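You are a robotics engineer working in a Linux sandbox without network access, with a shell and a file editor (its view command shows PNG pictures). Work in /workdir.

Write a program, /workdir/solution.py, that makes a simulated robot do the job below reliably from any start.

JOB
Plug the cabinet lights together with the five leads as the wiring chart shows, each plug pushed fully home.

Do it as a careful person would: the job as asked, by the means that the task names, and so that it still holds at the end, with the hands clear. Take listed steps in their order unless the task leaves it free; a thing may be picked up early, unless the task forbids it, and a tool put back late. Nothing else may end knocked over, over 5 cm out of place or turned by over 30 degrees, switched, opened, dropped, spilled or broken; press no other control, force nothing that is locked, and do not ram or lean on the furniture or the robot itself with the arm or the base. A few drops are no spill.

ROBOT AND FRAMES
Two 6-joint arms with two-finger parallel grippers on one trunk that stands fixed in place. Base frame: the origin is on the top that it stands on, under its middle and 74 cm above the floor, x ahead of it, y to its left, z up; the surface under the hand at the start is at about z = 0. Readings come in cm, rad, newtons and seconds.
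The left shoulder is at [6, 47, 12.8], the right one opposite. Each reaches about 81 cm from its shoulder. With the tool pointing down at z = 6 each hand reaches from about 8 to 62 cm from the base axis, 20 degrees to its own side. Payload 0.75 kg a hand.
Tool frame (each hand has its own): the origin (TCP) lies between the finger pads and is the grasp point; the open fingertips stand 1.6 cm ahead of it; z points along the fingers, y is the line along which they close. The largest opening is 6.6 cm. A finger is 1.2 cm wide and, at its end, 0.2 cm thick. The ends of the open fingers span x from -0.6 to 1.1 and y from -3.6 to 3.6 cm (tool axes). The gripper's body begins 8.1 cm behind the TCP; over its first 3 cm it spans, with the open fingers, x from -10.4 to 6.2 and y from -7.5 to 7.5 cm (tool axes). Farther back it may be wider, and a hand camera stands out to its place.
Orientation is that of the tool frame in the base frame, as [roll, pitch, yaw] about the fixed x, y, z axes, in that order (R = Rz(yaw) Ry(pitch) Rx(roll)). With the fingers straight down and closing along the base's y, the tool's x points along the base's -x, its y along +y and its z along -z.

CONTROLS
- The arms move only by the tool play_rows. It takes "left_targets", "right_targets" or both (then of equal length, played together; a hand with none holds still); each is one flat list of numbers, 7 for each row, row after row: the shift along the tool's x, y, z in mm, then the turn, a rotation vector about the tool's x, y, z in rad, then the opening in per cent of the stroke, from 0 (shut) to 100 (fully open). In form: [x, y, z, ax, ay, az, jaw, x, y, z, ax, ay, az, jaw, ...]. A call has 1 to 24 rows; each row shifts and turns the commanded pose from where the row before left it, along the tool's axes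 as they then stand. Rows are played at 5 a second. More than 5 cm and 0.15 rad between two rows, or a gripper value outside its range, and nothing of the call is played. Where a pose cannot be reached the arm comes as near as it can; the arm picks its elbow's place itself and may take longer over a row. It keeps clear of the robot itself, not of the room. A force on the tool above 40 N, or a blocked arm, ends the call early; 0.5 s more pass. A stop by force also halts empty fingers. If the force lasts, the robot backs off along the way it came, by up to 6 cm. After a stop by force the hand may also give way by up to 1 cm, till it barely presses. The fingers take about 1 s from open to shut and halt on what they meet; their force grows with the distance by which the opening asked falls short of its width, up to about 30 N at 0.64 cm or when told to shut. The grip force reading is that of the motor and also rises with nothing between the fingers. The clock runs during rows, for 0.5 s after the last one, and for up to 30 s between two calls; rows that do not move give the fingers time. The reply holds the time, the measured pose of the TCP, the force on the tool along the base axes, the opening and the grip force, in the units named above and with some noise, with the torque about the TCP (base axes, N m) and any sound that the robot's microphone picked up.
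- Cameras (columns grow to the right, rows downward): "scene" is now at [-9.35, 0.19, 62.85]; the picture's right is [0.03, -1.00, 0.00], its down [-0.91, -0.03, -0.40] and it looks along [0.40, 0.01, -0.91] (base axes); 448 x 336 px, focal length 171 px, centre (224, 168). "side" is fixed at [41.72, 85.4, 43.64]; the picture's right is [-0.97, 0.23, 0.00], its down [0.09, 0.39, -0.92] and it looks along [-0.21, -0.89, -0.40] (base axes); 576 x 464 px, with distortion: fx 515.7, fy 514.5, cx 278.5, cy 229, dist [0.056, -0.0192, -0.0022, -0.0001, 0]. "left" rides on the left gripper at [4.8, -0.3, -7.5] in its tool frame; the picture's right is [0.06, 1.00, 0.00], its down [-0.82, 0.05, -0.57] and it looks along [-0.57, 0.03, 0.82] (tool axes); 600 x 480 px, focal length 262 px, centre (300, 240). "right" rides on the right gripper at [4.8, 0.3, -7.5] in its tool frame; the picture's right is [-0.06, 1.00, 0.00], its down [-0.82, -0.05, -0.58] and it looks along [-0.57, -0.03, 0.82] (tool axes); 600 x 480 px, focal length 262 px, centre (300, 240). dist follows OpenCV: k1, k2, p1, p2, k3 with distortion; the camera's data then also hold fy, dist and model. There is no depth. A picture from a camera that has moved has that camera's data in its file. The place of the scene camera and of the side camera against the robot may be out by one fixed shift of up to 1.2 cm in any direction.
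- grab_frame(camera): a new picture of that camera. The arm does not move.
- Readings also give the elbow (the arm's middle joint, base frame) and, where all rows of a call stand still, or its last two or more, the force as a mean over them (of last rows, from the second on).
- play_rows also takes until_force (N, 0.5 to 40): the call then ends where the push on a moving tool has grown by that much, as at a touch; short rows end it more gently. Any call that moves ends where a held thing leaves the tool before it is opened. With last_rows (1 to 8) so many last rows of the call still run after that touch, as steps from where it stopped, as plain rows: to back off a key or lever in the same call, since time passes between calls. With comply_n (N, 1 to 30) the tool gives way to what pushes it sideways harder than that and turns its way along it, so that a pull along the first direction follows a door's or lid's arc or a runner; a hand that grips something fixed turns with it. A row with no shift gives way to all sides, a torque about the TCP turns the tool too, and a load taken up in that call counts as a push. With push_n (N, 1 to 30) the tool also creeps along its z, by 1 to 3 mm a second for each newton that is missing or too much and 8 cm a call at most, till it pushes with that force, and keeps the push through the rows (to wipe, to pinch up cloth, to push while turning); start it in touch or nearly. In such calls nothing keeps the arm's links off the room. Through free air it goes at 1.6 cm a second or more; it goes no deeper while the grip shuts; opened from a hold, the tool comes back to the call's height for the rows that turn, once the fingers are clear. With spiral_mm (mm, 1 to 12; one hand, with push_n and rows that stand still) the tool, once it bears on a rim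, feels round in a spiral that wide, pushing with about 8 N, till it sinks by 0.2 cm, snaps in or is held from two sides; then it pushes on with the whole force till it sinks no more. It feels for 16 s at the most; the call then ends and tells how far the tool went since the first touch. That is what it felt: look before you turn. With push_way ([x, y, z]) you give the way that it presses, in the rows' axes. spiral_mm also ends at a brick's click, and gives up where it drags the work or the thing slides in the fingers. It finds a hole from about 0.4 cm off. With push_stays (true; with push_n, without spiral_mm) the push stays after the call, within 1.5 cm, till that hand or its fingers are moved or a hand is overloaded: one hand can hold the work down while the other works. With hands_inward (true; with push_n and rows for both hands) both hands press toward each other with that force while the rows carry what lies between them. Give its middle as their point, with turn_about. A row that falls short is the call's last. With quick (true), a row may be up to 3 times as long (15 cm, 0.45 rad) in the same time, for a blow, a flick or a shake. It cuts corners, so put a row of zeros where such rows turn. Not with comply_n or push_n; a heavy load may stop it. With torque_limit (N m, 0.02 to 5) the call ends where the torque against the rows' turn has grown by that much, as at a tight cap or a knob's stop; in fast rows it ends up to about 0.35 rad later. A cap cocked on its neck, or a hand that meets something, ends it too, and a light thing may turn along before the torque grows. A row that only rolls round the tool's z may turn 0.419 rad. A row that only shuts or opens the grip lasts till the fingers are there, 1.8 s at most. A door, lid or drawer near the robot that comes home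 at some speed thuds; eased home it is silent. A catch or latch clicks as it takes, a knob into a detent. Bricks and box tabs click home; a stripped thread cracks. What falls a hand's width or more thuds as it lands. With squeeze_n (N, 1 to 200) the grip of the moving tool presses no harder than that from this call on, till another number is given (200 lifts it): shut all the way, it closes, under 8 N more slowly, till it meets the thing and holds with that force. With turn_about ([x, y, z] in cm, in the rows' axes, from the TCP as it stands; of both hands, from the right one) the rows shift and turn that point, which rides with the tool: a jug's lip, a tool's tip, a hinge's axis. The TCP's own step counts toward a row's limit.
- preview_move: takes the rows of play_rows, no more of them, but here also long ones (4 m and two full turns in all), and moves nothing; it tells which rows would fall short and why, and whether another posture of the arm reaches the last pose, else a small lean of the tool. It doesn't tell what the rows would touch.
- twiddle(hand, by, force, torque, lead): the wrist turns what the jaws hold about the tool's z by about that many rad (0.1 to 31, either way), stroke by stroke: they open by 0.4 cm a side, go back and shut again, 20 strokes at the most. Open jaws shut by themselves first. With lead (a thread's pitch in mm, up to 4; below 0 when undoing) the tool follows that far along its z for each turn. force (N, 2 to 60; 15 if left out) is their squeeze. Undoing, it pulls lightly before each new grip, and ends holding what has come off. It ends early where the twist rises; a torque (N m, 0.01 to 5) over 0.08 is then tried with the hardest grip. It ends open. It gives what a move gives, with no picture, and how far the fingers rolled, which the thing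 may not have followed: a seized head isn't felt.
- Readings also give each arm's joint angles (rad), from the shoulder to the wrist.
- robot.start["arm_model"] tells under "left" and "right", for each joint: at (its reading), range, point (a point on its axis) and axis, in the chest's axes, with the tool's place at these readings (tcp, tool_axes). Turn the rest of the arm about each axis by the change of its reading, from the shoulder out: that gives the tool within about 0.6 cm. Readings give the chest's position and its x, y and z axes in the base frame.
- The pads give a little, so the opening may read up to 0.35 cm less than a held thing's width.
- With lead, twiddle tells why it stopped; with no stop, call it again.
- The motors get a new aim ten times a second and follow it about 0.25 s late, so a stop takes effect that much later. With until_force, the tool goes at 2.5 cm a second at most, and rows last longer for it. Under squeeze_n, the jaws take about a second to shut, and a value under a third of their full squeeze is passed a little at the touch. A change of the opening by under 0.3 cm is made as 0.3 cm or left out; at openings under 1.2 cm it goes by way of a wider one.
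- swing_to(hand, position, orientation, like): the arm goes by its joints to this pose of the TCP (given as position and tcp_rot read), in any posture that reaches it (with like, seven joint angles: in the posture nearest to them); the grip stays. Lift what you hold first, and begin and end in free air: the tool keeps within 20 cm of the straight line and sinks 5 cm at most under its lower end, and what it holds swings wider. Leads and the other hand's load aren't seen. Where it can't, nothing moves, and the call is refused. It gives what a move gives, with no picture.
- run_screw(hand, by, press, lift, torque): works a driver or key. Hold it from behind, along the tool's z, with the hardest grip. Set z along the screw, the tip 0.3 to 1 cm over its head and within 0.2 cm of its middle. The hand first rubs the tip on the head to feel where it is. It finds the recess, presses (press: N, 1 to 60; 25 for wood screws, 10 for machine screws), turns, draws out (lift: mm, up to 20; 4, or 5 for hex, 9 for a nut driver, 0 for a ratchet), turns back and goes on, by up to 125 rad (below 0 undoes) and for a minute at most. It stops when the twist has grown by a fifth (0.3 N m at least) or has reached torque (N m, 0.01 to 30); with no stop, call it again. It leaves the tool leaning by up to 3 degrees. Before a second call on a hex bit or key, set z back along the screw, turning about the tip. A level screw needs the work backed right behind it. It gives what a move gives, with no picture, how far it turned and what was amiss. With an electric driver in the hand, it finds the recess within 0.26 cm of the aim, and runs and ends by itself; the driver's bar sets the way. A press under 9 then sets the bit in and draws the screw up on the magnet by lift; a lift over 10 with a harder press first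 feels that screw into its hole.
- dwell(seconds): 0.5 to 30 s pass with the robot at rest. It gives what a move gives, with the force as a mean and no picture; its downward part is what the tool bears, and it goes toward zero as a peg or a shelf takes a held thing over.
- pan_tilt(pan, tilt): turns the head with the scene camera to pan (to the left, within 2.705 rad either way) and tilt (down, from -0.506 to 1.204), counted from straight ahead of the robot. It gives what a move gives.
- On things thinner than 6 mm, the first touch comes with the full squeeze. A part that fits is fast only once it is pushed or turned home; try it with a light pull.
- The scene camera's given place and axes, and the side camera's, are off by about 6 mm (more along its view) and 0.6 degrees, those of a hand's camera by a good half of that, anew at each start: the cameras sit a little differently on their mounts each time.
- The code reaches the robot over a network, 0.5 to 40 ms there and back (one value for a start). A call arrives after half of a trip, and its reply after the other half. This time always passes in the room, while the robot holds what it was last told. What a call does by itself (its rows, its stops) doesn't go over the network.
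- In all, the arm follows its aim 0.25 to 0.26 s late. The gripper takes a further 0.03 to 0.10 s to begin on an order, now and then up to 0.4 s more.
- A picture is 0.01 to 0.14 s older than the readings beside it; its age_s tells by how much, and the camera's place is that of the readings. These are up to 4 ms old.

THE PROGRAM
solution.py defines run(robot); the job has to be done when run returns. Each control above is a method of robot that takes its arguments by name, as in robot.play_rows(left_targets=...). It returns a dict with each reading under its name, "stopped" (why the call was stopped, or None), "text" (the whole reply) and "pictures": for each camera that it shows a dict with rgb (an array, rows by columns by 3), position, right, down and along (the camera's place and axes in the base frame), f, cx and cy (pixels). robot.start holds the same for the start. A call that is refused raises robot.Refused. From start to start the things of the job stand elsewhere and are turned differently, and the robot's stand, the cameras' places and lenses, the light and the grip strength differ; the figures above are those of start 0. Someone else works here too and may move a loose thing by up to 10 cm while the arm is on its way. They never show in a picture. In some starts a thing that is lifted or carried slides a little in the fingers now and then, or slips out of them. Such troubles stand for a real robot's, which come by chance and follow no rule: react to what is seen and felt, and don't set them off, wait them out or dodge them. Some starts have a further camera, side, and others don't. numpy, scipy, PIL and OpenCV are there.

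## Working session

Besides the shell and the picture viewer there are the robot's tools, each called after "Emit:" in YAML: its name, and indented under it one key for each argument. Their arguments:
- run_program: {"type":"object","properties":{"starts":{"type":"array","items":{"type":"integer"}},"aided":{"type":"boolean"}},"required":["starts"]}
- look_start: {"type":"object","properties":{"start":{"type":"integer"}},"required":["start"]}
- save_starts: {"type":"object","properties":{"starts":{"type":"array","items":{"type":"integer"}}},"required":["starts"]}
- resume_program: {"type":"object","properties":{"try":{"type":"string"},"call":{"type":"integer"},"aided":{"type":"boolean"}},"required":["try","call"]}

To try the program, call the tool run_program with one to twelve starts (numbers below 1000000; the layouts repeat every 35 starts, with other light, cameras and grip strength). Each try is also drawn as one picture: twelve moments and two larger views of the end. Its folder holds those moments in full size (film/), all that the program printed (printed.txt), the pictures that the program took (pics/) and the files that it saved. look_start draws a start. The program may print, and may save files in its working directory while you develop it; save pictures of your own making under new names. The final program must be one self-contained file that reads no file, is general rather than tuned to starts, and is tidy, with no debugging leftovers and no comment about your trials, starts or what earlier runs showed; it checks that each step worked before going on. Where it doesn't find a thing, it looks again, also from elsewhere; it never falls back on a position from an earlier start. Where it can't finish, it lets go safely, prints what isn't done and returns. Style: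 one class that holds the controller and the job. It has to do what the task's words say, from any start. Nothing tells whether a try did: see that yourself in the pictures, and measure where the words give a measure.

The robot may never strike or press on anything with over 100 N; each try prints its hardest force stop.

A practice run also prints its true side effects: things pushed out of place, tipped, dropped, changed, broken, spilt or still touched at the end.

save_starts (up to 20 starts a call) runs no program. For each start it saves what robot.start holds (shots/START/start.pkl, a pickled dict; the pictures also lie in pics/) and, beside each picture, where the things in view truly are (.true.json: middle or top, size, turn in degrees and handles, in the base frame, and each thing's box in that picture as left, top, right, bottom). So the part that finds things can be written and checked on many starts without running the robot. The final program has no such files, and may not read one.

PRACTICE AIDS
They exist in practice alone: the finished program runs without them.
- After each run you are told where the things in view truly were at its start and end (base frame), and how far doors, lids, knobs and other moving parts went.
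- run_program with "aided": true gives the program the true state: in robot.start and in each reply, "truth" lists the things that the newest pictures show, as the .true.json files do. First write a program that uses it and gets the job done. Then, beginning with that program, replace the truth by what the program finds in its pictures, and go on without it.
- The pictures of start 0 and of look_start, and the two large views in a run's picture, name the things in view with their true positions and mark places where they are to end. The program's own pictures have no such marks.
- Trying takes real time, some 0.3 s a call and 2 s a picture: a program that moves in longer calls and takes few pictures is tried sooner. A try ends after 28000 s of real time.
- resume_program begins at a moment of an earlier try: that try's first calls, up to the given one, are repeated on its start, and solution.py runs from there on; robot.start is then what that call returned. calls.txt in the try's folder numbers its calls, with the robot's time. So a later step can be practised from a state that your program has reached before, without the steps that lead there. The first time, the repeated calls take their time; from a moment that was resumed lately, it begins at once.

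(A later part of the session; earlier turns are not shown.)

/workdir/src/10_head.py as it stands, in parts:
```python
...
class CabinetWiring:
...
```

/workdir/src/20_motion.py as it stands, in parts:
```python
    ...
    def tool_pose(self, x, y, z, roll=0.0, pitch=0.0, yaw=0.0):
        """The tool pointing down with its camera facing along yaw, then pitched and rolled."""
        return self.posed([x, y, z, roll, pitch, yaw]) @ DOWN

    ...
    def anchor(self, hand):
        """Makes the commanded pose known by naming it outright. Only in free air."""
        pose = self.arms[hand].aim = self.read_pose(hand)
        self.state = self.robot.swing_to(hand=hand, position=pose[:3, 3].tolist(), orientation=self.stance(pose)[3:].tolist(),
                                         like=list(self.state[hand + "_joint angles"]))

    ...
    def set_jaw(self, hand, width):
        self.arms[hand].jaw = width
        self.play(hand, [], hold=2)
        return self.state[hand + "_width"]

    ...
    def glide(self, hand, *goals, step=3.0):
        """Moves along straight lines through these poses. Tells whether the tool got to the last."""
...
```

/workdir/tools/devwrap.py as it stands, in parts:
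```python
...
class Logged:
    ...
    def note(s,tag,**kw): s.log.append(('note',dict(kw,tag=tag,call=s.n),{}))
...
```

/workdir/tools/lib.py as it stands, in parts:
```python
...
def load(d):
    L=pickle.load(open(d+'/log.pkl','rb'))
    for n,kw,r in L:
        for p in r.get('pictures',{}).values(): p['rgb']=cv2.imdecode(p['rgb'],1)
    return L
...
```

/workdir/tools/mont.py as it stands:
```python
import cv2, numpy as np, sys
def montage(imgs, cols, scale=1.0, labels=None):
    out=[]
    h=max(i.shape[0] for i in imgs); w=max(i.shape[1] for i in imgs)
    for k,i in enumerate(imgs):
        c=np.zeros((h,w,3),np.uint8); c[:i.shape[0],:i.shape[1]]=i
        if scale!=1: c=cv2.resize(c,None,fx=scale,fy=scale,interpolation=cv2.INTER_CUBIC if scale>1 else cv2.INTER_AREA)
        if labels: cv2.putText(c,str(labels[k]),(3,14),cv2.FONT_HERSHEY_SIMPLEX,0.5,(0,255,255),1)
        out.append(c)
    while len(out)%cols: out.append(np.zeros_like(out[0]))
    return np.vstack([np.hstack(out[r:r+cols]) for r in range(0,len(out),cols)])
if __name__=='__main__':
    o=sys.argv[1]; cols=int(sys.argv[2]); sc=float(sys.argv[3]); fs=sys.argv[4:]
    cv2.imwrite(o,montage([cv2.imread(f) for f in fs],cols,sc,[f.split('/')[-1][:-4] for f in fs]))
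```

```bash
cd /workdir && cat src/50_leads.py src/55_plug.py src/70_plan.py
```

```text
    # ------------------------------------------------------------------ finding the leads

    def plug_stencils(self):
        """For each direction of the pin, weights that add up to 1 on a lone plug seen from above."""
        cells = (np.moveaxis(np.indices((73, 73)), 0, -1) - 36) * CELL
        stencils = []
        for yaw in np.arange(72) * np.pi / 36:
            x, y = cells @ self.way(yaw), np.abs(cells @ self.way(yaw + np.pi / 2))
            parts = [(-1.1, 1.1, 0, 0.3, 0.2), (-1.1, 1.1, 0.3, 0.55, 0.5), (-2.3, -1.4, 0, 0.3, 0.2), (-3.2, -2.4, 0, 0.15, 0.1),
                     (-1.1, 1.1, 0.8, 1.15, -0.35), (-2.8, -1.7, 0.5, 0.9, -0.15), (1.6, 2.6, 0.3, 0.7, -0.3), (2.5, 3.3, 0, 0.4, -0.2)]
            masks = [(x >= x0) & (x <= x1) & (y >= y0) & (y <= y1) for x0, x1, y0, y1, _ in parts]
            stencils.append((yaw, np.float32(sum(mask * part[4] / mask.sum() for mask, part in zip(masks, parts)))))
        return stencils

    def same_plug(self, a, b):
        apart = np.linalg.norm(a.at - b.at)
        return apart < 1.1 or apart < 2.2 and abs((a.at - b.at) @ self.way(b.yaw + np.pi / 2)) < 0.7

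    def plug_candidates(self, tints, colour):
        """What looks like a plug of this colour on the chart; a doubtful one comes both ways round."""
        own = tints[..., COLOURS.index(colour)]
        others = np.minimum(tints[..., 1:].sum(2), 1) - (own if colour != "white" else 0)
        filled = np.pad(np.clip(own + 0.6 * others, 0, 1), 50)
        blur = cv2.GaussianBlur(own, (0, 0), 3.5)
        found = []
        for row, column in np.argwhere((blur > 0.55) & (blur == ndimage.maximum_filter(blur, 11))):
            piece = filled[row + 4:row + 97, column + 4:column + 97]
            scores = np.array([cv2.matchTemplate(piece, stencil, cv2.TM_CCORR) for _, stencil in self.stencils])
            first = np.unravel_index(scores.argmax(), scores.shape)[0]
            for turn in (0, 36):
                turns = (first + turn + np.arange(-3, 4)) % 72
                k, i, j = np.unravel_index(scores[turns].argmax(), scores[turns].shape)
                found.append(Item(colour=colour, at=self.from_cells([column + j - 10, row + i - 10]),
                                  yaw=self.wrap(self.stencils[turns[k]][0]), score=scores[turns[k], i, j], socket=None))
        plugs = []
        for plug in sorted(found, key=lambda plug: -plug.score):
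            near = [other for other in plugs if self.same_plug(plug, other)]
            if plug.score > 0.45 and all(np.cos(plug.yaw - other.yaw) < 0 and plug.score > other.score - 0.2 for other in near):
                plugs.append(plug)
        return plugs[:14]

    def trace(self, gaps, start, ends):
        """Follows a cord from a plug. For each end, and for none, gives the cost and the course of the best way."""
        step, length = 0.4, CORDS[start.colour]
        bends = np.array([-0.4, -0.22, -0.09, 0, 0.09, 0.22, 0.4])
        aside = np.arange(-1.2, 1.3, 0.2) if start.socket else np.arange(-0.2, 0.3, 0.1)
        places = start.at + BOOT * self.way(start.yaw) + aside[:, None] * self.way(start.yaw + np.pi / 2)
        yaws, costs = np.full(len(places), start.yaw + np.pi), np.abs(aside)
        history, best = [(places, None)], {}
        for count in range(1, int((length + 3) / step)):
            parents = np.repeat(np.arange(len(places)), len(bends))
            bend = np.tile(bends, len(places))
            yaws = yaws[parents] + bend
            places = places[parents] + step * self.way(yaws)
            costs = costs[parents] + step * self.sample(gaps, places) + 2.0 * bend ** 2
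            order = np.argsort(costs)
            cells = np.rint(np.c_[places[order] / 0.2, self.wrap(yaws[order]) / 0.17]) @ [1e6, 1e2, 1]
            keep = order[np.sort(np.unique(cells, return_index=True)[1])[:500]]
            places, yaws, costs = places[keep], yaws[keep], costs[keep]
            history.append((places, parents[keep]))
            short = length - count * step
            totals = {None: costs} if 0 <= short - 1 < step else {}
            for k, end in enumerate(ends if short < 6 else []):
                slack = 3.0 if start.socket or end.socket else 1.0
                off = np.linalg.norm(places - end.at - BOOT * self.way(end.yaw), axis=1) / (1.2 if end.socket else 0.4)
                totals[k] = costs + off ** 2 + 3 * (1 - np.cos(yaws - end.yaw)) + (short / slack) ** 2 + 0.15 * short
            for key, total in totals.items():
                if total.min() < best.get(key, [np.inf])[0]:
                    best[key] = (total.min(), count, total.argmin())
        courses = {}
        for key, (cost, count, index) in best.items():
            course = []
            for places, parents in history[count:0:-1]:
                course.append(places[index])
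                index = parents[index]
            courses[key] = (cost, np.array(course[::-1]))
        return courses

    def seated(self, name):
        """The pose of a plug that is home in this socket."""
        return self.socket(name) @ self.frame([-BODY, 0, 0])

    def find_leads(self, tints, seen):
        """The unfinished leads, each with the two ends that the cord joins best and the cord's course."""
        leads = []
        for colour in COLOURS:
            jobs = [set(names) for shade, *names in CHART if shade == colour and not self.plugged >= set(names)]
            if not jobs:
                continue
            ends = [Item(colour=colour, at=self.seated(name)[:2, 3], yaw=self.heading(self.rail), score=1, socket=name)
                    for names in jobs for name in names & self.plugged]
            fixed = len(ends)
            ends += self.plug_candidates(tints, colour)
            own = tints[..., COLOURS.index(colour)]
            gaps = np.clip(1 - own - 0.75 * (tints[..., 1:].sum(2) - own * (colour != "white")) - 0.55 * ~seen, 0, 1)
            traces = [self.trace(gaps, end, ends) for end in ends]
            choices = []
            for i, (end, trace) in enumerate(zip(ends, traces)):
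                choices.append((trace[None][0] + 22 + 30 * max(0.8 - end.score, 0), [i], trace[None][1]))
                for j in range(max(i + 1, fixed), len(ends)):
                    cost, course = min(trace[j], (traces[j][i][0], traces[j][i][1][::-1]), key=lambda way: way[0])
                    cost += 15 * (max(0.8 - end.score, 0) + max(0.8 - ends[j].score, 0))
                    cost -= 3 * any(all(any(np.linalg.norm(new.at - old.at) < 1 for old in lead.ends) for new in (end, ends[j]))
                                    for lead in self.leads)
                    choices.append((cost, [i, j], course))
            choices = sorted(choices, key=lambda choice: choice[0] - 1000 * (len(choice[1]) == 1 and choice[1][0] < fixed))[:22]
            best = (np.inf, [])
            for count in range(len(jobs) + 1):
                for chosen in combinations(choices, count):
                    used = [i for choice in chosen for i in choice[1]]
                    cost = sum(choice[0] for choice in chosen) + 40 * (len(jobs) - count)
                    if cost < best[0] and set(used) >= set(range(fixed)) and not any(
                            self.same_plug(ends[i], ends[j]) for i, j in combinations(used, 2)):
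                        best = (cost, chosen)
            leads += [Item(colour=colour, ends=[ends[i] for i in used], course=course, doubt=cost) for cost, used, course in best[1]]
        return leads
    # ------------------------------------------------------------------ a plug's exact pose

    def plug_parts(self):
        """The corners of a plug's body, boot, pin and the start of its cord."""
        ring = self.way(np.arange(12) * np.pi / 6)
        square = np.array([(y * a, z * b) for a, b in ((HALF, 0.5), (0.5, HALF)) for y in (-1, 1) for z in (-1, 1)])
        sections = [((-BODY, square), (BODY, square)), ((-BODY, 0.42 * ring), (BOOT, 0.28 * ring)),
                    ((BODY, 0.33 * ring), (PIN, 0.33 * ring)), ((BOOT + 0.1, 0.3 * ring), (BOOT - 1, 0.4 * ring))]
        return [np.array([(x, *point) for x, section in part for point in section]) for part in sections]

    def outline(self, view, pose, colour):
        """Points on the outline of a plug's body and boot, and the outward normals there.

        A white plug's sides take on the table's hue, so only its top counts."""
        parts = [self.parts[0][self.parts[0][:, 2] > (0 if colour == "white" else -1)], *self.parts[1:]]
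        flats = [np.float32(self.project(view, self.apply(pose, part))) for part in parts]
        hulls = [cv2.convexHull(flat, returnPoints=False).ravel() for flat in flats]
        points, normals = [], []
        for k in (0, 1):
            for a, b in zip(hulls[k], np.roll(hulls[k], -1)):
                edge = flats[k][b] - flats[k][a]
                count = int(np.linalg.norm(edge) / np.linalg.norm(np.ptp(flats[0], axis=0)) * 18)
                for share in (np.arange(count) + 0.5) / max(count, 1):
                    pixel = tuple(map(float, flats[k][a] + share * edge))
                    if all(cv2.pointPolygonTest(flats[n][hulls[n]], pixel, True) < -1 for n in range(4) if n != k):
                        points.append(parts[k][a] + share * (parts[k][b] - parts[k][a]))
                        normals.append([edge[1], -edge[0]] / np.linalg.norm(edge))
        return np.array(points).reshape(-1, 3), np.array(normals).reshape(-1, 2)

    def fit_plug(self, views, colour, stance, spreads):
        """Fits the plug's outline to its colour in the views. Gives its stance and the share of the outline seen."""
        images = [self.tints(view)[..., COLOURS.index(colour)] for view in views]
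        first = stance = np.array(stance, float)
        for reach in (0.5, 0.4, 0.3, 0.2, 0.15, 0.15):
            marks, count = [], 0
            for view, image in zip(views, images):
                points, normals = self.outline(view, self.posed(stance), colour)
                pixels = self.project(view, self.apply(self.posed(stance), points))
                steps = np.arange(-20, 21) * 0.5
                lines = np.moveaxis((pixels[:, None] + normals[:, None] * steps[:, None])[..., ::-1], -1, 0)
                values = ndimage.map_coordinates(image, lines, order=1)
                shown = ndimage.map_coordinates(self.arms[view.hand].free, lines, order=0)[:, 16:25].all(1)
                falls = np.maximum(values[:, :-4] - values[:, 4:], 0)
                window = reach * view.f / np.linalg.norm(stance[:3] - view.camera[:3, 3])
                best = np.argmax(falls * np.exp(-0.5 * (steps[2:-2] / window) ** 2), axis=1)
                near = falls ** 2 * (np.abs(np.arange(falls.shape[1]) - best[:, None]) <= 3) + 1e-9
                good = shown & (falls[np.arange(len(best)), best] > 0.2)
                edges = np.sum(pixels * normals, axis=1) + near @ steps[2:-2] / near.sum(1)
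                marks.append((view, points[good], normals[good], edges[good]))
                count += shown.sum()

            def misfits(values):
                pose = self.posed(values)
                return np.concatenate([np.sum(self.project(view, self.apply(pose, points)) * normals, axis=1) - edges - values[6]
                                       for view, points, normals, edges in marks])

            def costs(values):
                misfit = misfits(values)
                return np.r_[np.sign(misfit) * np.sqrt(np.log1p((misfit / (5 * reach)) ** 2)) * 5 * reach,
                             (values[:6] - first) / spreads, values[6] / 0.5]

            values = least_squares(costs, np.r_[stance, 0], method="lm").x
            stance = values[:6]
        return stance, np.sum(np.abs(misfits(values)) < 1.2) / max(count, 1)

    def inspect(self, views, plug):
        """The stance of a plug that was seen from afar, by close views; None if it isn't there."""
        near = [other for other in self.plug_candidates(self.chart(views[-1:])[0], plug.colour)
                if np.linalg.norm(other.at - plug.at) < 2 and np.cos(other.yaw - plug.yaw) > 0.8]
        seen = min(near, key=lambda other: np.linalg.norm(other.at - plug.at), default=plug)
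        pixel, fits = self.project(views[-1], [*seen.at, 0.35]), []
        for height in (0.6, 1.0, 1.4, 1.8):
            middle = self.on_level(views[-1], pixel, height + 0.3 * (plug.colour == "white"))
            fits.append(self.fit_plug(views, plug.colour, [*middle[:2], height, 0, 0, seen.yaw], [1, 1, 0.3, 0.1, 0.15, 0.3]))
            if fits[-1][1] > 0.8:
                break
        stance, share = max(fits, key=lambda fit: fit[1])
        if share < 0.45 or np.linalg.norm(stance[:2] - plug.at) > 2.5:
            return None
        if stance[2] < HALF + 0.2 and abs(stance[4]) < 0.1:
            stance[2], stance[4] = HALF + 0.3 * (stance[2] - HALF), 0
        return stance
    # ------------------------------------------------------------------ choosing the next move

    def open_sockets(self, lead):
        """The sockets that a loose end of this lead may go into, each with the socket for its other end."""
        pairs = [pair for colour, *names in CHART if colour == lead.colour for pair in (names, names[::-1])]
        return [(name, other) for name, other in pairs if name not in self.plugged
                and (other == lead.ends[0].socket if lead.ends[0].socket else other not in self.plugged)]

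    def landing(self, tints, at, yaw, inner):
        """How much of any lead lies where the fingertips come down on both sides of a place."""
        spots = np.array(list(product(np.linspace(-0.6, 0.4, 6), np.outer([-1, 1], np.linspace(inner, 1.4, 4)).ravel())))
        places = at + spots[:, :1] * self.way(yaw) + spots[:, 1:] * self.way(yaw + np.pi / 2)
        return np.sort(self.sample(tints.max(2), places))[-3:].mean()

    def crowding(self, tints, plug):
        """What other leads and earlier setbacks add to the cost of gripping a plug, and how low the fingers may go."""
        beside = self.landing(tints, plug.at, plug.yaw, 1.0) > 0.6
        top = plug.at + np.linspace(-1.1, 1.1, 12)[:, None] * self.way(plug.yaw)
        covered = max(self.sample(tints[..., k], top).max() for k in (1, 2) if COLOURS[k] != plug.colour) > 0.6
        touching = any(end is not plug and not end.socket and np.linalg.norm(end.at - plug.at) < 2
                       for lead in self.leads for end in lead.ends)
        return 3 * beside + 14 * covered + 4 * touching + self.setback(plug.at), 0.5 if beside else 0.17

    def setback(self, at):
        return sum(cost for place, cost in self.setbacks if np.linalg.norm(place - at) < 1.5)

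    def best_lean(self, hand, plug, turn=0.0):
        best = (np.inf, None)
        for cost, (roll, pitch, yaw) in LEANS:
            if cost < best[0]:
                lean = (roll, pitch, yaw + turn)
                cost += self.effort(hand, self.grip_pose([*plug.at, HALF, 0, 0, plug.yaw], lean))
                best = min(best, (cost, lean), key=lambda choice: choice[0])
        return best

    def best_roll(self, hand, name, pitch=0.0):
        """The cost of plugging into this socket with this hand, and the roll about the pin that it takes."""
        held = np.linalg.inv(self.grip_pose([0, 0, 9, 0, 0, 0], (0, pitch, 0))) @ self.frame([0, 0, 9])
        return min((12 * abs(roll) + self.effort(hand, self.at_socket(self.socket(name), held, roll, 0.5)), roll)
                   for roll in (0, -0.2 * HANDS[hand]))

    def awkward(self, at, yaw, hands):
        """A rough cost of gripping a plug at such a place with one of these hands."""
        if self.room(self.tool_pose(*at, 1.8, 0, 0, yaw), OPENING) < 0.6:
            return 8
        costs = [8]
        for hand in hands:
            reach = np.linalg.norm(at - self.arms[hand].points[0][:2])
            turn = abs(self.wrap(yaw - self.bearing(hand, at)))
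            costs.append(max(reach - 53, 20 - reach, 0) + 8 * max(turn - 2.6, 0))
        return min(costs)

    def dragged(self, end, puller, length):
        """Where a loose plug comes to lie when its cord is pulled to a place."""
        away = end.at - puller
        if np.linalg.norm(away) < length:
            return end.at, end.yaw
        return puller + away * length / np.linalg.norm(away), np.arctan2(away[1], away[0])

    def insertions(self, tints, lead, sockets):
        """The ways to take one of this lead's plugs straight to a socket."""
        waiting = any(other.colour == lead.colour and other.ends[0].socket for other in self.leads)
        basic = -5 if lead.ends[0].socket else 12 * waiting + 1.5 * (lead.colour != "white") + 0.2 * lead.doubt
        for plug in (end for end in lead.ends if not end.socket):
            crowding, lowest = self.crowding(tints, plug)
            for hand in HANDS:
                gripping, lean = self.best_lean(hand, plug)
                for name, other in self.open_sockets(lead) if lean else []:
                    plugging, roll = self.best_roll(hand, name, lean[1]) if lean[1] else sockets[hand, name]
                    cost = basic + crowding + gripping + plugging + 0.03 * np.linalg.norm(self.socket(name)[:2, 3] - plug.at)
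                    for partner in (end for end in lead.ends if end is not plug and not end.socket):
                        boot = self.apply(self.socket(name), [-6, 0, 0])[:2]
                        cost += self.awkward(*self.dragged(partner, boot, CORDS[lead.colour] + 1),
                                             [able for able in HANDS if sockets[able, other][0] < 3])
                    yield Item(cost=cost, lead=lead, plug=plug, hand=hand, lean=lean, lowest=lowest, socket=name, roll=roll)

    def holds(self, tints, lead, plug, course):
        """The ways to take hold of a lead at or near a plug, whose cord takes this course."""
        if plug.score:
            crowding, lowest = self.crowding(tints, plug)
            for hand, turn in product(HANDS, (0, np.pi)):
                cost, lean = self.best_lean(hand, plug, turn)
                yield Item(cost=cost + crowding, hand=hand, at=plug.at, yaw=plug.yaw, turn=turn, along=0, lean=lean, lowest=lowest)
        for k in range(3, len(course) - 12, 3):
            step = course[k - 2] - course[k + 2]
            yaw, along = np.arctan2(step[1], step[0]), 0.4 * k - BOOT
            own = self.sample(tints[..., COLOURS.index(lead.colour)], course[k - 2:k + 3]).min()
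            crowding = 10 * (self.landing(tints, course[k], yaw, 0.55) > 0.6) + 10 * (own < 0.5) + self.setback(course[k])
            for hand, turn in product(HANDS, (0, np.pi)):
                cost = 2 + 0.25 * along + crowding + self.effort(hand, self.tool_pose(*course[k], FINGERTIP, 0, 0, yaw + turn))
                yield Item(cost=cost, hand=hand, at=course[k], yaw=yaw, turn=turn, along=along)

    def shifting(self, tints, lead, sockets):
        """The best way to move a loose end of this lead to where it can be taken and plugged in."""
        able = [hand for hand in HANDS if any(sockets[hand, name][0] < 3 for name, _ in self.open_sockets(lead))]
        step = lead.course[-1] - lead.course[-4]
        hidden = Item(colour=lead.colour, at=lead.course[-1], yaw=np.arctan2(step[1], step[0]), score=0, socket=None)
        first, last = (*lead.ends, hidden)[:2]
        clutter = cv2.GaussianBlur(np.float32(tints.max(2) > 0.6), (0, 0), 15)
        best = Item(cost=np.inf)
        for plug, other, course in [(last, first, lead.course[::-1])] + [(first, last, lead.course)] * (not first.socket):
            for hold in sorted(self.holds(tints, lead, plug, course), key=lambda hold: hold.cost)[:3]:
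                root = other.at + BOOT * self.way(other.yaw)
                for place in np.array(list(product(range(13, 26, 3), range(-36, 37, 3))), float):
                    yaw = np.arctan2(*(place - root)[::-1])
                    at, lies = (place + hold.along * self.way(yaw), yaw) if hold.along < 7 else self.dragged(plug, place, hold.along)
                    cost = 13 + hold.cost + 25 * self.sample(clutter, [at])[0] + 0.04 * np.linalg.norm(place - hold.at)
                    taut = np.linalg.norm(place - root) + hold.along - CORDS[lead.colour]
                    if cost >= best.cost or other.socket and taut > -3 or np.linalg.norm(at - plug.at) < 4:
                        continue
                    cost += 0.1 * max(-taut - 10, 0) + 2 * self.awkward(at, lies, able)
                    goal = self.tool_pose(*place, 2.2, 0, 0, yaw + hold.turn)
                    if cost < best.cost and cost + self.effort(hold.hand, goal) < best.cost:
                        best = Item(cost=cost + self.effort(hold.hand, goal), lead=lead, plug=plug, hand=hold.hand,
                                    hold=hold, goal=goal, socket=None)
        return best

    def next_move(self, tints):
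        sockets = {(hand, name): self.best_roll(hand, name) for hand in HANDS for name in SOCKETS if name not in self.plugged}
        moves = [move for lead in self.leads for move in self.insertions(tints, lead, sockets)]
        if min((move.cost for move in moves), default=np.inf) > 12:
            moves += [self.shifting(tints, lead, sockets) for lead in self.leads]
        return min((move for move in moves if np.isfinite(move.cost)), key=lambda move: move.cost, default=None)
```

```bash
cd /workdir && cat tools/build.py tools/devwrap.py tools/job.py tools/lib.py tools/rep.py tools/joints.py; ls runs/012_start1 runs/012_start1/pics | head -30; head -c 1500 runs/012_start1/calls.txt
```

```text
import sys,glob
parts=[open(f).read() for f in sorted(glob.glob('/workdir/src/[0-9]*.py'))]
s=parts[0]+''.join('\n'+p for p in parts[1:])
open('/workdir/core.py','w').write(s)
if len(sys.argv)>1 and sys.argv[1]=='final': open('/workdir/solution.py','w').write(s)
elif len(sys.argv)>1: open('/workdir/solution.py','w').write(s+'\n'+open('/workdir/tools/devwrap.py').read()+'\n'+open(sys.argv[1]).read())
import pickle, traceback, time
np.set_printoptions(precision=2, suppress=True, linewidth=200)
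class Logged:
    """dev only: records every call and reply"""
    def __init__(s, robot):
        s._r=robot; s.start=robot.start; s.Refused=robot.Refused; s.log=[]; s.n=0; s.keep('start',{},robot.start)
    def keep(s,name,kw,rep):
        r=dict(rep); r['pictures']={c:dict(p,rgb=cv2.imencode('.png',p['rgb'])[1]) for c,p in rep.get('pictures',{}).items()}
        s.log.append((name,kw,r))
    def note(s,tag,**kw): s.log.append(('note',dict(kw,tag=tag,call=s.n),{}))
    def __getattr__(s,name):
        f=getattr(s._r,name)
        def call(**kw):
            s.n+=1; rep=f(**kw); s.keep(name,kw,rep); return rep
        return call
    def save(s): pickle.dump(s.log,open('log.pkl','wb'))
def run(robot):
    r=Logged(robot)
    try: main(r)
    except Exception: print(traceback.format_exc()[-1500:])
    r.save(); print('cpu %.0f'%time.process_time())
def main(r):
    s=CabinetWiring(r); r.job=s
    def trace(name):
        f=getattr(s,name)
        def g(*a,**k):
            n=r.n; out=f(*a,**k); r.note('ret',name=name,out=out,first=n,args=[x for x in a if isinstance(x,(str,float,int,tuple,np.ndarray))]); return out
        setattr(s,name,g)
    for n in ('calibrate','find_rail','inspect','clasp','take_plug','take_cord','carry','press','plug_in','connect','shift','settle'): trace(n)
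    try: s.run()
    finally:
        r.note('end',arms=s.arms,rail=s.rail,plugged=s.plugged)
        print('plugged',len(s.plugged),'calls',r.n)
import sys,pickle,glob,time,numpy as np,cv2
sys.path.insert(0,'/workdir'); sys.path.insert(0,'/workdir/tools')
from mont import montage
np.set_printoptions(precision=2, suppress=True, linewidth=200)
def load(d):
    L=pickle.load(open(d+'/log.pkl','rb'))
    for n,kw,r in L:
        for p in r.get('pictures',{}).values(): p['rgb']=cv2.imdecode(p['rgb'],1)
    return L
class Fake:
    Refused=RuntimeError
    def __init__(s,L): s.start=L[0][2]
def plugs(rep): return [t for t in rep.get('truth',[]) if 'plug' in t['name']]
def save(n,im): cv2.imwrite('/workdir/tmp/'+n+'.png',np.ascontiguousarray(im[...,::-1]) if im.ndim==3 else im)
def views_of(s,L):
    V=[]
    for n,kw,r in L:
        if 'left_position' in r: s.state=r
        if n=='grab_frame':
            for h,p in r['pictures'].items():
                if h in('left','right'):
                    v=s.new_view(h,p); v.truth=r.get('truth',[]); V.append(v)
    return V
def cal(st):
    from core import CabinetWiring
    L=load('/workdir/runs/011_start%d'%st); s=CabinetWiring(Fake(L))
    s.arms,V=pickle.load(open('/workdir/tmp/cal%d.pkl'%st,'rb'))
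    return s,V,L
def paint(t,seen=None):
    im=np.uint8(np.clip(t@np.array([[255,255,255],[255,220,0],[255,30,30]]),0,255))
    if seen is not None: im[~seen]=(0,0,70)
    return np.ascontiguousarray(im)
def draw_plug(s,v,pose,size=50,sc=4,gamma=0.7,img=None):
    c=s.project(v,pose[:3,3]).round().astype(int); im=np.pad(v.rgb if img is None else img,((200,200),(200,200),(0,0)))
    c=np.clip(c,-100,[700,580]); im=im[c[1]+200-size:c[1]+200+size,c[0]+200-size:c[0]+200+size]
    im=cv2.resize(np.uint8(255*(im/255)**gamma),None,fx=sc,fy=sc,interpolation=cv2.INTER_CUBIC)
    P,N=s.outline(v,pose); P=np.r_[P,[[2.2,0,0],[1.2,0,.6],[-1.2,0,.6]]]
    for u in s.project(v,s.apply(pose,P)): cv2.circle(im,tuple(np.int32((u-c+size+.5)*sc)),1,(0,255,0),-1)
    return im
from lib import *
import core,os
from core import *
def raw(d): return pickle.load(open(d+'/log.pkl','rb'))
def report(d,verbose=0):
    L=raw(d); line=''; print('==',d)
    for n,kw,r in L:
        if n=='note':
            t=kw['tag']
            if t=='plan':
                m=kw['move']
                if line: print(line)
                line='c%d [%s] '%(kw['call'],' '.join('%s%d:%.0f'%(l.colour[0],len(l.ends),l.doubt) for l in kw['leads']))
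                if m: line+='%s %s (%.0f,%.0f,%.0f°) $%.0f >%s '%(m.hand[0],m.lead.colour[0],*m.plug.at,np.degrees(m.plug.yaw),m.cost,(m.socket[:3]+m.socket[-2:]+(' lean%s'%(m.lean,) if any(m.lean) else '')+(' roll' if m.roll else '')+(' high' if m.lowest>.3 else '')) if m.socket else 'SHIFT along %.0f turn %.0f to %s'%(m.hold.along,m.hold.turn,m.goal[:2,3]))
            elif t=='press' and verbose: line+='\n      F%.0f d%.2f %s'%(kw['force'],kw['depth'],kw['off'])
            elif t=='aim' and verbose: line+='hole%s '%(None if kw['hole'] is None else kw['hole'][1:])
            elif t=='ret':
                nm,o=kw['name'],kw['out']
                if nm=='calibrate': line+='cal %.2f '%o
                elif nm=='inspect': line+='insp None ' if o is None else ('z%.2f p%.0f '%(o[2],np.degrees(o[4])) if o[2]>.75 or o[4] or verbose else '')
                elif nm=='press': line+='P(%.2f%s) '%(o[0],' snap' if o[1] else '')
                elif nm in('clasp','carry','take_cord','find_rail','shift') and not o: line+=nm.upper()+'-FAIL(c%d) '%kw['call']
                elif nm=='settle' and verbose>1: line+='s%.2f/%d '%(o,kw['call']-kw['first'])
        elif r.get('stopped'): line+='STOP[%s] '%r['stopped'][:40]
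        elif 'now the measured' in r.get('text',''): line+='SHORT '
    print(line)
if __name__=='__main__':
    for d in sys.argv[2:]: report(d,int(sys.argv[1]))
from lib import *
from core import *
def series(d):
    L=pickle.load(open(d+'/log.pkl','rb')); s=CabinetWiring(Fake(L)); aim={}; out=[]; call=0; qc={}
    for n,kw,r in L[1:]:
        if n=='note': continue
        call+=1
        if n=='swing_to':
            h=kw['hand']; aim[h]=s.posed([*kw['position'],*kw['orientation']]); s.state=r; qc[h]=s.joints(h)
        if n=='play_rows':
            h='left' if 'left_targets' in kw else 'right'; rows=np.reshape(kw[h+'_targets'],(-1,7)); q0=s.joints(h); c0=qc[h]; path=[]
            for x in rows:
                aim[h]=aim[h]@s.frame(x[:3]/10,x[3:6]); q=s.solve(h,aim[h],qc[h],truly=False); qc[h]=qc[h] if q is None else q; path.append(qc[h])
            t0=s.state['time']; s.state=r; q1=s.joints(h)
            if r['stopped'] or 'now the measured' in r['text']: aim[h]=s.read_pose(h)
            out.append(dict(call=call,h=h,q0=q0,q1=q1,c0=c0,c1=qc[h],path=np.array(path),n=len(rows),dt=r['time']-t0,t=r['time'],lev=s.levers(h,q1),w=r[h+'_width'],F=r[h+'_contact_force'],p=r[h+'_position'],qr=np.array(r[h+'_joint angles'])[JOINTS]))
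    return out
if __name__=='__main__':
    for d in sys.argv[1:]: pickle.dump(series(d),open('tmp/'+d.split('/')[-1]+'.ser','wb'))
runs/012_start1:
calls.txt
film
film.png
log.pkl
pics
printed.txt
solution.py

runs/012_start1/pics:
000_left.json
000_left.png
000_right.json
000_right.png
000_scene.json
000_scene.png
000_side.json
000_side.png
006_left.json
006_left.png
008_left.json
008_left.png
010_left.json
010_left.png
012_left.json
012_left.png
015_left.json
015_left.png
017_left.json
017_left.png
1 0.8 s swing_to
2 1.6 s swing_to
3 3.9 s play_rows
4 5.1 s play_rows
5 5.2 s grab_frame
6 6.5 s play_rows
7 6.5 s grab_frame
8 7.9 s play_rows
9 7.9 s grab_frame
10 9.9 s play_rows
11 9.9 s grab_frame
12 11.1 s play_rows
13 11.1 s grab_frame
14 12.4 s play_rows
15 12.5 s grab_frame
16 14.2 s play_rows
17 14.2 s grab_frame
18 15.8 s play_rows
19 15.8 s grab_frame
20 17.4 s play_rows
21 17.4 s grab_frame
22 20.7 s play_rows
23 20.7 s grab_frame
24 25.7 s play_rows
25 25.7 s grab_frame
26 28.5 s play_rows
27 28.5 s grab_frame
28 31.1 s play_rows
29 31.1 s grab_frame
30 32.2 s play_rows
31 35.8 s play_rows
32 38.4 s play_rows
33 38.4 s grab_frame
34 39.7 s play_rows
35 39.8 s grab_frame
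36 40.9 s play_rows
37 40.9 s grab_frame
38 42.9 s play_rows
39 42.9 s grab_frame
40 44.1 s play_rows
41 44.1 s grab_frame
42 45.5 s play_rows
43 45.5 s grab_frame
44 47.2 s play_rows
45 47.3 s grab_frame
46 48.8 s play_rows
47 48.9 s grab_frame
48 50.4 s play_rows
49 50.4 s grab_frame
50 53.8 s play_rows
51 53.8 s grab_frame
52 58.8 s play_rows
53 58.8 s grab_frame
54 61.4 s play_rows
55 61.4 s grab_frame
56 64.0 s play_rows
57 64.0 s grab_frame
58 89.1 s play_rows
59 89.1 s grab_frame
60 90.5 s play_rows
61 90.5 s grab_frame
62 92.5 s play_rows
63 93.4 s play_rows
64 94.3 s play_rows
65 96.1 s play_rows
66 97.0 s play_rows
67 97.9 s play_rows
68 98.8 s play_rows
69 100.0 s play_rows
70 102.5 s play_rows
71 105.9 s play_rows
72 105.9 s grab_frame
73 107.8 s play_rows
74 108.8 s play_rows
75 108.
```

```bash
cd /workdir && cat > tmp/j1.py <<'E'
from lib import *
S=pickle.load(open('tmp/012_start1.ser','rb'))
np.set_printoptions(precision=1,suppress=True,linewidth=200,formatter={'float':lambda x:'%6.1f'%x})
for e in S:
    if 60<=e['call']<=112:
        print('%3d %s n%d dt%.1f'%(e['call'],e['h'][0],e['n'],e['dt']),'dc',np.clip(1000*(e['c1']-e['c0']),-99,99),'dq',np.clip(1000*(e['q1']-e['q0']),-99,99),'lag',1000*(e['c1']-e['q1']),'rd',1000*(e['qr']-e['q1']))
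E
./py tmp/j1.py
```

```text
 60 r n4 dt1.4 dc [ -99.0   99.0  -99.0   -1.8    3.4  -99.0] dq [ -99.0   99.0  -99.0   -1.8   11.5  -99.0] lag [  -3.9   -6.1  -13.4    3.3   -4.4   -4.3] rd [   1.1   -0.8   -0.8    1.7    1.9    0.0]
 62 r n6 dt2.0 dc [  15.3   77.5   89.7    1.4  -99.0   19.3] dq [   3.7   73.3   79.8    4.3  -99.0    7.6] lag [   7.7   -1.9   -3.5    0.3   -0.6    7.4] rd [   0.4   -1.1    1.4    0.3   -0.0    1.5]
 63 r n2 dt0.9 dc [   3.8    4.2  -13.4  -15.3   -1.8  -14.0] dq [   6.4    8.4   -4.4  -12.6    3.7   -2.3] lag [   5.1   -6.0  -12.6   -2.3   -6.1   -4.2] rd [   1.1   -2.4    1.8    1.0   -0.8    1.8]
 64 r n2 dt0.9 dc [ -11.6  -20.5    5.9   16.1    1.8    6.7] dq [  -1.7   -5.6    0.5    8.8   -5.0    5.1] lag [  -4.8  -20.9   -7.1    4.9    0.6   -2.6] rd [   1.8    0.2    0.3    1.2    1.2    0.7]
 65 r n6 dt1.8 dc [   2.5   55.9   25.9    0.1  -60.9   -6.3] dq [  -0.1   39.2   20.7    2.4  -60.0   -2.3] lag [  -2.2   -4.2   -1.9    2.6   -0.3   -6.6] rd [  -0.2   -1.0    1.6    1.7    0.2   -0.9]
 66 r n2 dt0.9 dc [  -3.3    2.0    1.1   -5.8   -0.9   -2.5] dq [  -3.0   -0.5    4.9   -4.7   -4.2   -5.3] lag [  -2.5   -1.7   -5.7    1.6    3.0   -3.8] rd [   0.9   -0.5    0.7    1.5    0.3    1.4]
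 67 r n2 dt0.9 dc [   9.9    2.4  -10.2    7.2   -4.1   14.0] dq [   0.4    3.5   -0.9    4.8    0.8    4.5] lag [   7.0   -2.8  -15.0    4.0   -1.9    5.7] rd [   0.5   -0.0    1.6   -0.3   -0.5   -0.2]
 68 r n2 dt0.9 dc [   1.8  -19.2   -2.8   -3.4    2.4  -11.2] dq [   3.9    0.7   -3.7    0.3    2.4   -5.1] lag [   4.9  -22.7  -14.1    0.4   -1.9   -0.3] rd [   0.6   -0.8    1.3    1.4   -0.9   -0.0]
 69 r n2 dt1.2 dc [   0.0    0.0    0.0    0.0    0.0    0.0] dq [  -0.6   -0.3   -0.8    3.3    0.7   -2.6] lag [   5.5  -22.4  -13.3   -3.0   -2.6    2.3] rd [   1.1   -0.5    2.1    0.1   -1.6    0.6]
 70 r n10 dt2.5 dc [  46.8  -29.3  -99.0    4.2   99.0   51.4] dq [  48.3  -47.8  -99.0   -1.0   99.0   51.5] lag [   4.0   -3.9  -21.2    2.2    4.1    2.3] rd [   0.8   -0.7    0.2    1.0    1.0    0.1]
 71 r n14 dt3.4 dc [ -68.9  -44.1   43.2    3.0   -4.3  -99.0] dq [ -60.5  -20.8   22.7    6.7    2.4  -99.0] lag [  -4.4  -27.2   -0.7   -1.5   -2.7   -2.4] rd [   0.3   -1.8    3.5   -0.7   -1.4    1.1]
 73 r n7 dt1.9 dc [ -17.1   95.0   21.3   -1.1  -99.0  -17.8] dq [ -14.7   76.3   38.1   -3.6  -99.0  -10.1] lag [  -6.9   -8.5  -17.5    1.1   -0.4  -10.1] rd [   1.0   -1.2    2.4   -0.0    0.1    1.2]
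 74 r n2 dt1.0 dc [  -2.4  -23.5   20.5   -2.2   -1.1   -7.8] dq [  -2.4   -7.2    7.0   -2.2   -5.6   -8.3] lag [  -6.9  -24.9   -4.0    1.1    4.1   -9.6] rd [   0.4   -1.0    0.3    0.2    1.7    0.5]
 76 r n4 dt1.4 dc [ -15.5   34.3  -38.9    4.5    2.5  -14.9] dq [ -15.7   14.9  -22.9   -0.1    4.5  -16.1] lag [  -6.7   -5.5  -20.0    5.8    2.1   -8.4] rd [   0.1   -1.0    0.2    0.3    1.2    0.6]
 77 r n2 dt0.9 dc [  -0.7    4.2   -4.1    2.8    3.2    9.1] dq [  -3.7    3.9   -3.4    8.8    4.3    0.0] lag [  -3.6   -5.2  -20.7   -0.3    1.0    0.7] rd [   0.8   -0.8    0.7    0.5   -0.1    0.6]
 78 r n2 dt1.1 dc [  10.6   -2.7   -0.6   -5.7    1.8   -0.1] dq [   4.0    0.9   -2.9   -8.6    0.1    0.2] lag [   3.1   -8.7  -18.3    2.6    2.7    0.4] rd [  -0.1    0.3   -0.4    0.1   -0.2    0.4]
 79 r n2 dt1.0 dc [  -7.6  -17.0   16.6   -1.4   -2.3   -1.6] dq [  -0.1   -0.1    0.2    1.7    1.1   -0.9] lag [  -4.4  -25.6   -2.0   -0.5   -0.7   -0.3] rd [  -0.0    0.4   -0.6    0.3    0.7    1.3]
 80 r n2 dt0.9 dc [  -1.8   -0.9    3.1    2.0   -2.4    3.7] dq [  -0.1   -2.3    5.0   -0.9   -4.8    1.2] lag [  -6.1  -24.2   -3.9    2.4    1.7    2.2] rd [   0.1   -1.3    0.4    1.2    0.4    0.1]
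 81 r n2 dt1.0 dc [  -1.7   20.9  -17.4   -2.3    1.6   -6.4] dq [  -4.2    5.2   -9.9   -2.3    7.0    1.2] lag [  -3.7   -8.5  -11.4    2.5   -3.7   -5.5] rd [   1.2   -1.5    1.3   -0.5    0.4   -1.1]
 82 r n2 dt0.9 dc [  -6.8    7.8  -10.5    3.1    1.5  -14.5] dq [  -4.9    6.2   -6.8    3.2    0.2  -13.3] lag [  -5.7   -6.9  -15.2    2.4   -2.4   -6.7] rd [   0.1   -0.7    1.0    0.4    0.2    0.2]
 83 r n2 dt1.0 dc [  -4.0    4.5   -7.0   -0.0    2.5   -4.0] dq [  -2.2    2.4   -3.6    1.5    2.7   -3.8] lag [  -7.6   -4.9  -18.6    0.9   -2.6   -6.9] rd [   1.2   -1.1    0.6   -0.1   -1.4   -0.0]
 84 r n2 dt0.9 dc [ -10.4    0.6   -6.1   -4.9   -1.6    0.9] dq [  -1.2    3.0   -4.6    0.7    2.3   -1.5] lag [ -16.7   -7.3  -20.2   -4.7   -6.4   -4.5] rd [  -1.5   -1.1    0.2    1.2    0.3   -1.5]
 85 r n2 dt0.9 dc [ -10.6    0.7   -6.4   -4.9   -1.5    0.7] dq [  -2.5    3.2   -5.6    1.5    3.8   -2.1] lag [ -24.8   -9.7  -20.9  -11.1  -11.8   -1.7] rd [  -1.0   -0.3    0.8   -0.3   -0.5    0.6]
 86 r n2 dt1.0 dc [ -11.1    1.3   -7.3   -4.9   -1.2    0.2] dq [  -1.4   -0.0    0.3   -0.3   -3.0   -1.3] lag [ -34.4   -8.4  -28.6  -15.6   -9.9   -0.2] rd [   0.4   -0.3    0.5   -0.0    1.5    1.8]
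 87 r n2 dt0.9 dc [ -10.4    0.6   -6.2   -4.9   -1.6    0.9] dq [  -0.9    2.3   -3.2    0.0    0.8    1.1] lag [ -44.0  -10.1  -31.5  -20.5  -12.3   -0.5] rd [   0.3   -0.6   -0.3   -0.1    0.7    0.7]
 88 r n2 dt0.9 dc [ -10.4    0.6   -6.1   -4.9   -1.6    0.9] dq [  -0.9    1.6   -2.8    0.0    1.2    1.2] lag [ -53.5  -11.1  -34.8  -25.4  -15.2   -0.8] rd [  -0.8   -1.2    1.6    1.9    0.5   -0.5]
 89 r n2 dt0.9 dc [ -10.2    0.4   -5.8   -4.9   -1.7    1.1] dq [  -4.5    2.9   -4.7    1.1   -2.5   -4.8] lag [ -59.3  -13.6  -36.0  -31.3  -14.4    5.1] rd [  -0.3   -2.1    0.2    0.8   -0.1   -0.6]
 90 r n2 dt1.1 dc [ -11.3    1.6   -7.7   -4.9   -1.0   -0.0] dq [  -2.6    4.4   -6.0   -0.7    3.8    2.9] lag [ -68.1  -16.4  -37.7  -35.5  -19.2    2.2] rd [   1.2   -1.5    1.2   -0.5   -0.8    1.5]
 92 r n2 dt0.9 dc [  67.7   -1.5   30.0   38.1   18.2   -5.3] dq [  -1.0   -3.7    4.2   -1.0   -0.9   -2.6] lag [   0.7  -14.3  -11.9    3.6   -0.1   -0.5] rd [   0.3    1.3    1.0    0.5    0.1    0.1]
 93 r n2 dt1.2 dc [   0.0    0.0    0.0    0.0    0.0    0.0] dq [   0.1    1.3   -2.2    2.0    4.9    1.2] lag [   0.7  -15.6   -9.7    1.5   -5.0   -1.7] rd [   0.2   -0.1    1.2    0.5   -0.8   -1.1]
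 94 r n5 dt1.5 dc [  -2.0  -49.5  -38.3    0.6   75.6   -0.3] dq [  -0.6  -39.2  -25.8    2.3   66.3   -1.4] lag [  -0.8  -25.8  -22.1   -0.2    4.3   -0.5] rd [   0.8   -0.9    1.1    0.2    0.9    0.3]
 95 r n3 dt1.1 dc [   0.4  -35.2  -44.6    2.4   79.7    3.2] dq [  -0.9  -36.1  -44.4    0.0   81.0    1.5] lag [   0.6  -24.9  -22.3    2.2    3.1    1.1] rd [   1.7   -1.8    1.5    0.2   -2.0    0.8]
 96 r n3 dt1.2 dc [  -0.9  -27.1  -48.8    0.1   75.7    1.2] dq [   0.3  -30.4  -43.9   -1.2   72.2    1.8] lag [  -0.7  -21.6  -27.2    3.5    6.6    0.5] rd [  -0.7   -1.4    0.4    1.4    0.7    1.0]
 97 r n5 dt1.5 dc [  99.0   99.0  -99.0   -9.2   99.0   99.0] dq [  99.0   99.0  -99.0   -3.5   99.0   99.0] lag [   1.6   -5.4  -20.5   -2.2    0.1    2.6] rd [   0.5   -2.2    1.2    0.9    0.8   -0.1]
 99 r n4 dt1.4 dc [  99.0  -99.0   99.0   -5.3  -86.1   99.0] dq [  99.0  -99.0   99.0   -5.4  -78.3   99.0] lag [   4.8  -27.4    1.6   -2.1   -7.7    9.4] rd [   0.9   -0.9    0.4   -0.6    0.1    0.2]
101 r n3 dt1.2 dc [   0.1   -2.0   26.1   99.0   80.1    1.5] dq [   2.4  -10.9   38.0   99.0   66.0    7.6] lag [   2.6  -18.5  -10.3    7.0    6.4    3.2] rd [   0.6   -1.0    1.3   -0.7    0.1   -0.5]
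103 r n6 dt1.7 dc [ -99.0  -99.0   99.0  -51.3   24.7  -99.0] dq [ -99.0  -99.0   99.0  -44.5   27.3  -99.0] lag [  -3.7  -11.4   -2.6    0.2    3.7   -2.1] rd [   0.7   -0.7    0.6   -0.2    0.8    0.9]
105 r n3 dt1.2 dc [ -55.0  -54.8   26.7  -99.0  -99.0  -43.6] dq [ -54.7  -55.2   29.3  -99.0  -99.0  -41.5] lag [  -4.1  -11.0   -5.2   -0.5    1.1   -4.3] rd [  -0.6   -1.5    0.3   -0.3    1.7    0.4]
107 r n4 dt1.4 dc [ -99.0   99.0  -99.0   -0.3  -16.9  -99.0] dq [ -99.0   99.0  -99.0   -2.9  -19.0  -99.0] lag [  -5.0   -6.7  -19.4    2.1    3.3   -6.0] rd [  -0.0   -1.7    0.5    0.6    1.8   -0.0]
109 r n5 dt1.6 dc [ -99.0  -99.0   76.2    7.7   99.0  -99.0] dq [ -99.0  -99.0   62.3    7.2   99.0  -99.0] lag [  -6.8   -5.5   -5.5    2.7    1.4   -2.1] rd [  -1.0   -1.3    1.2    0.4    0.9   -2.0]
110 l n10 dt2.5 dc [  99.0   99.0  -99.0   25.9  -99.0   99.0] dq [  99.0   99.0  -99.0   30.0  -99.0   99.0] lag [   8.0   -7.4  -14.6   -0.0   -6.5    5.6] rd [   0.4   -1.1    1.8   -0.3   -1.4    0.7]
112 l n4 dt1.4 dc [  99.0  -99.0   99.0   -8.6  -81.6   99.0] dq [  99.0  -99.0   99.0   -9.6  -83.0   99.0] lag [  -1.5  -20.5   -4.4    1.0   -5.1   -0.3] rd [   0.1   -0.5    1.5    0.3   -0.5   -0.2]
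```

```bash
cd /workdir && cat > tools/exp1.py <<'E'
def main(r):
    s=CabinetWiring(r); h='left'
    s.anchor(h)
    s.glide(h,s.tool_pose(27,4,10))
    s.set_jaw(h,1.0)
    def rows(*rs):
        s.state=r.play_rows(left_targets=[float(v) for x in rs for v in [*x,0,0,0,15]])
    r.note('m',what='dwell')
    for i in range(14): s.state=r.dwell(seconds=0.5)
    r.note('m',what='dwell3')
    for i in range(4): s.state=r.dwell(seconds=3)
    r.note('m',what='zero')
    for i in range(14): rows([0,0,0])
    r.note('m',what='x')
    for i in range(24): rows([-1,0,0])
    for i in range(24): rows([1,0,0])
    r.note('m',what='y')
    for i in range(14): rows([0,1,0])
    for i in range(14): rows([0,-1,0])
    r.note('m',what='z')
    for i in range(16): rows([0,0,1])
    for i in range(16): rows([0,0,-1])
E
python3 tools/build.py tools/exp1.py
```

```text
(no output)
```

Emit:
run_program:
  starts: [1]

```text
start 1: the program ran to its end; ended at 121 s after 143 calls; force stops 0; side effects: none; picture: runs/013_start1/film.png
truly, at the start (base frame, cm): red lead middle [14.1, 17.0, 0.3]; red plug middle [15.3, 30.1, 0.6], turned -84.0 degrees; red plug middle [13.0, 4.0, 0.6], turned -92.0 degrees; yellow lead middle [21.9, -22.1, 0.5]; yellow plug middle [17.6, -9.8, 0.9], turned -26.0 degrees; yellow plug middle [25.9, -34.6, 0.6], turned -130.0 degrees; white lead middle [18.2, -10.1, 0.2]; white plug middle [22.2, 9.6, 0.6], turned -95.0 degrees; white plug middle [14.1, -29.7, 0.6], turned -102.0 degrees; white lead middle [25.7, 23.2, 0.2]; white plug middle [23.4, 43.1, 0.6], turned -81.0 degrees; white plug middle [27.9, 3.2, 0.6], turned -88.0 degrees; white lead middle [29.7, 0.9, 0.2]; white plug middle [30.0, 21.0, 0.6], turned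 -88.0 degrees; white plug middle [29.4, -19.2, 0.6], turned -93.0 degrees; wiring chart middle [59.6, 4.6, 13.3], turned -84.0 degrees
truly, at the end (base frame, cm): red lead middle [14.1, 17.0, 0.3]; red plug middle [15.3, 30.1, 0.6], turned -84.0 degrees; red plug middle [13.0, 4.0, 0.6], turned -92.0 degrees; yellow lead middle [21.9, -22.1, 0.5]; yellow plug middle [17.6, -9.8, 0.9], turned -26.0 degrees; yellow plug middle [25.9, -34.6, 0.6], turned -130.0 degrees; white lead middle [18.2, -10.1, 0.2]; white plug middle [22.2, 9.6, 0.6], turned -95.0 degrees; white plug middle [14.1, -29.7, 0.6], turned -102.0 degrees; white lead middle [25.7, 23.2, 0.2]; white plug middle [23.4, 43.1, 0.6], turned -81.0 degrees; white plug middle [27.9, 3.2, 0.6], turned -88.0 degrees; white lead middle [29.7, 0.9, 0.2]; white plug middle [30.0, 21.0, 0.6], turned -88.0 degrees; white plug middle [29.4, -19.2, 0.6], turned -93.0 degrees; wiring chart middle [59.6, 4.6, 13.3], turned -84.0 degrees
cpu 0
```

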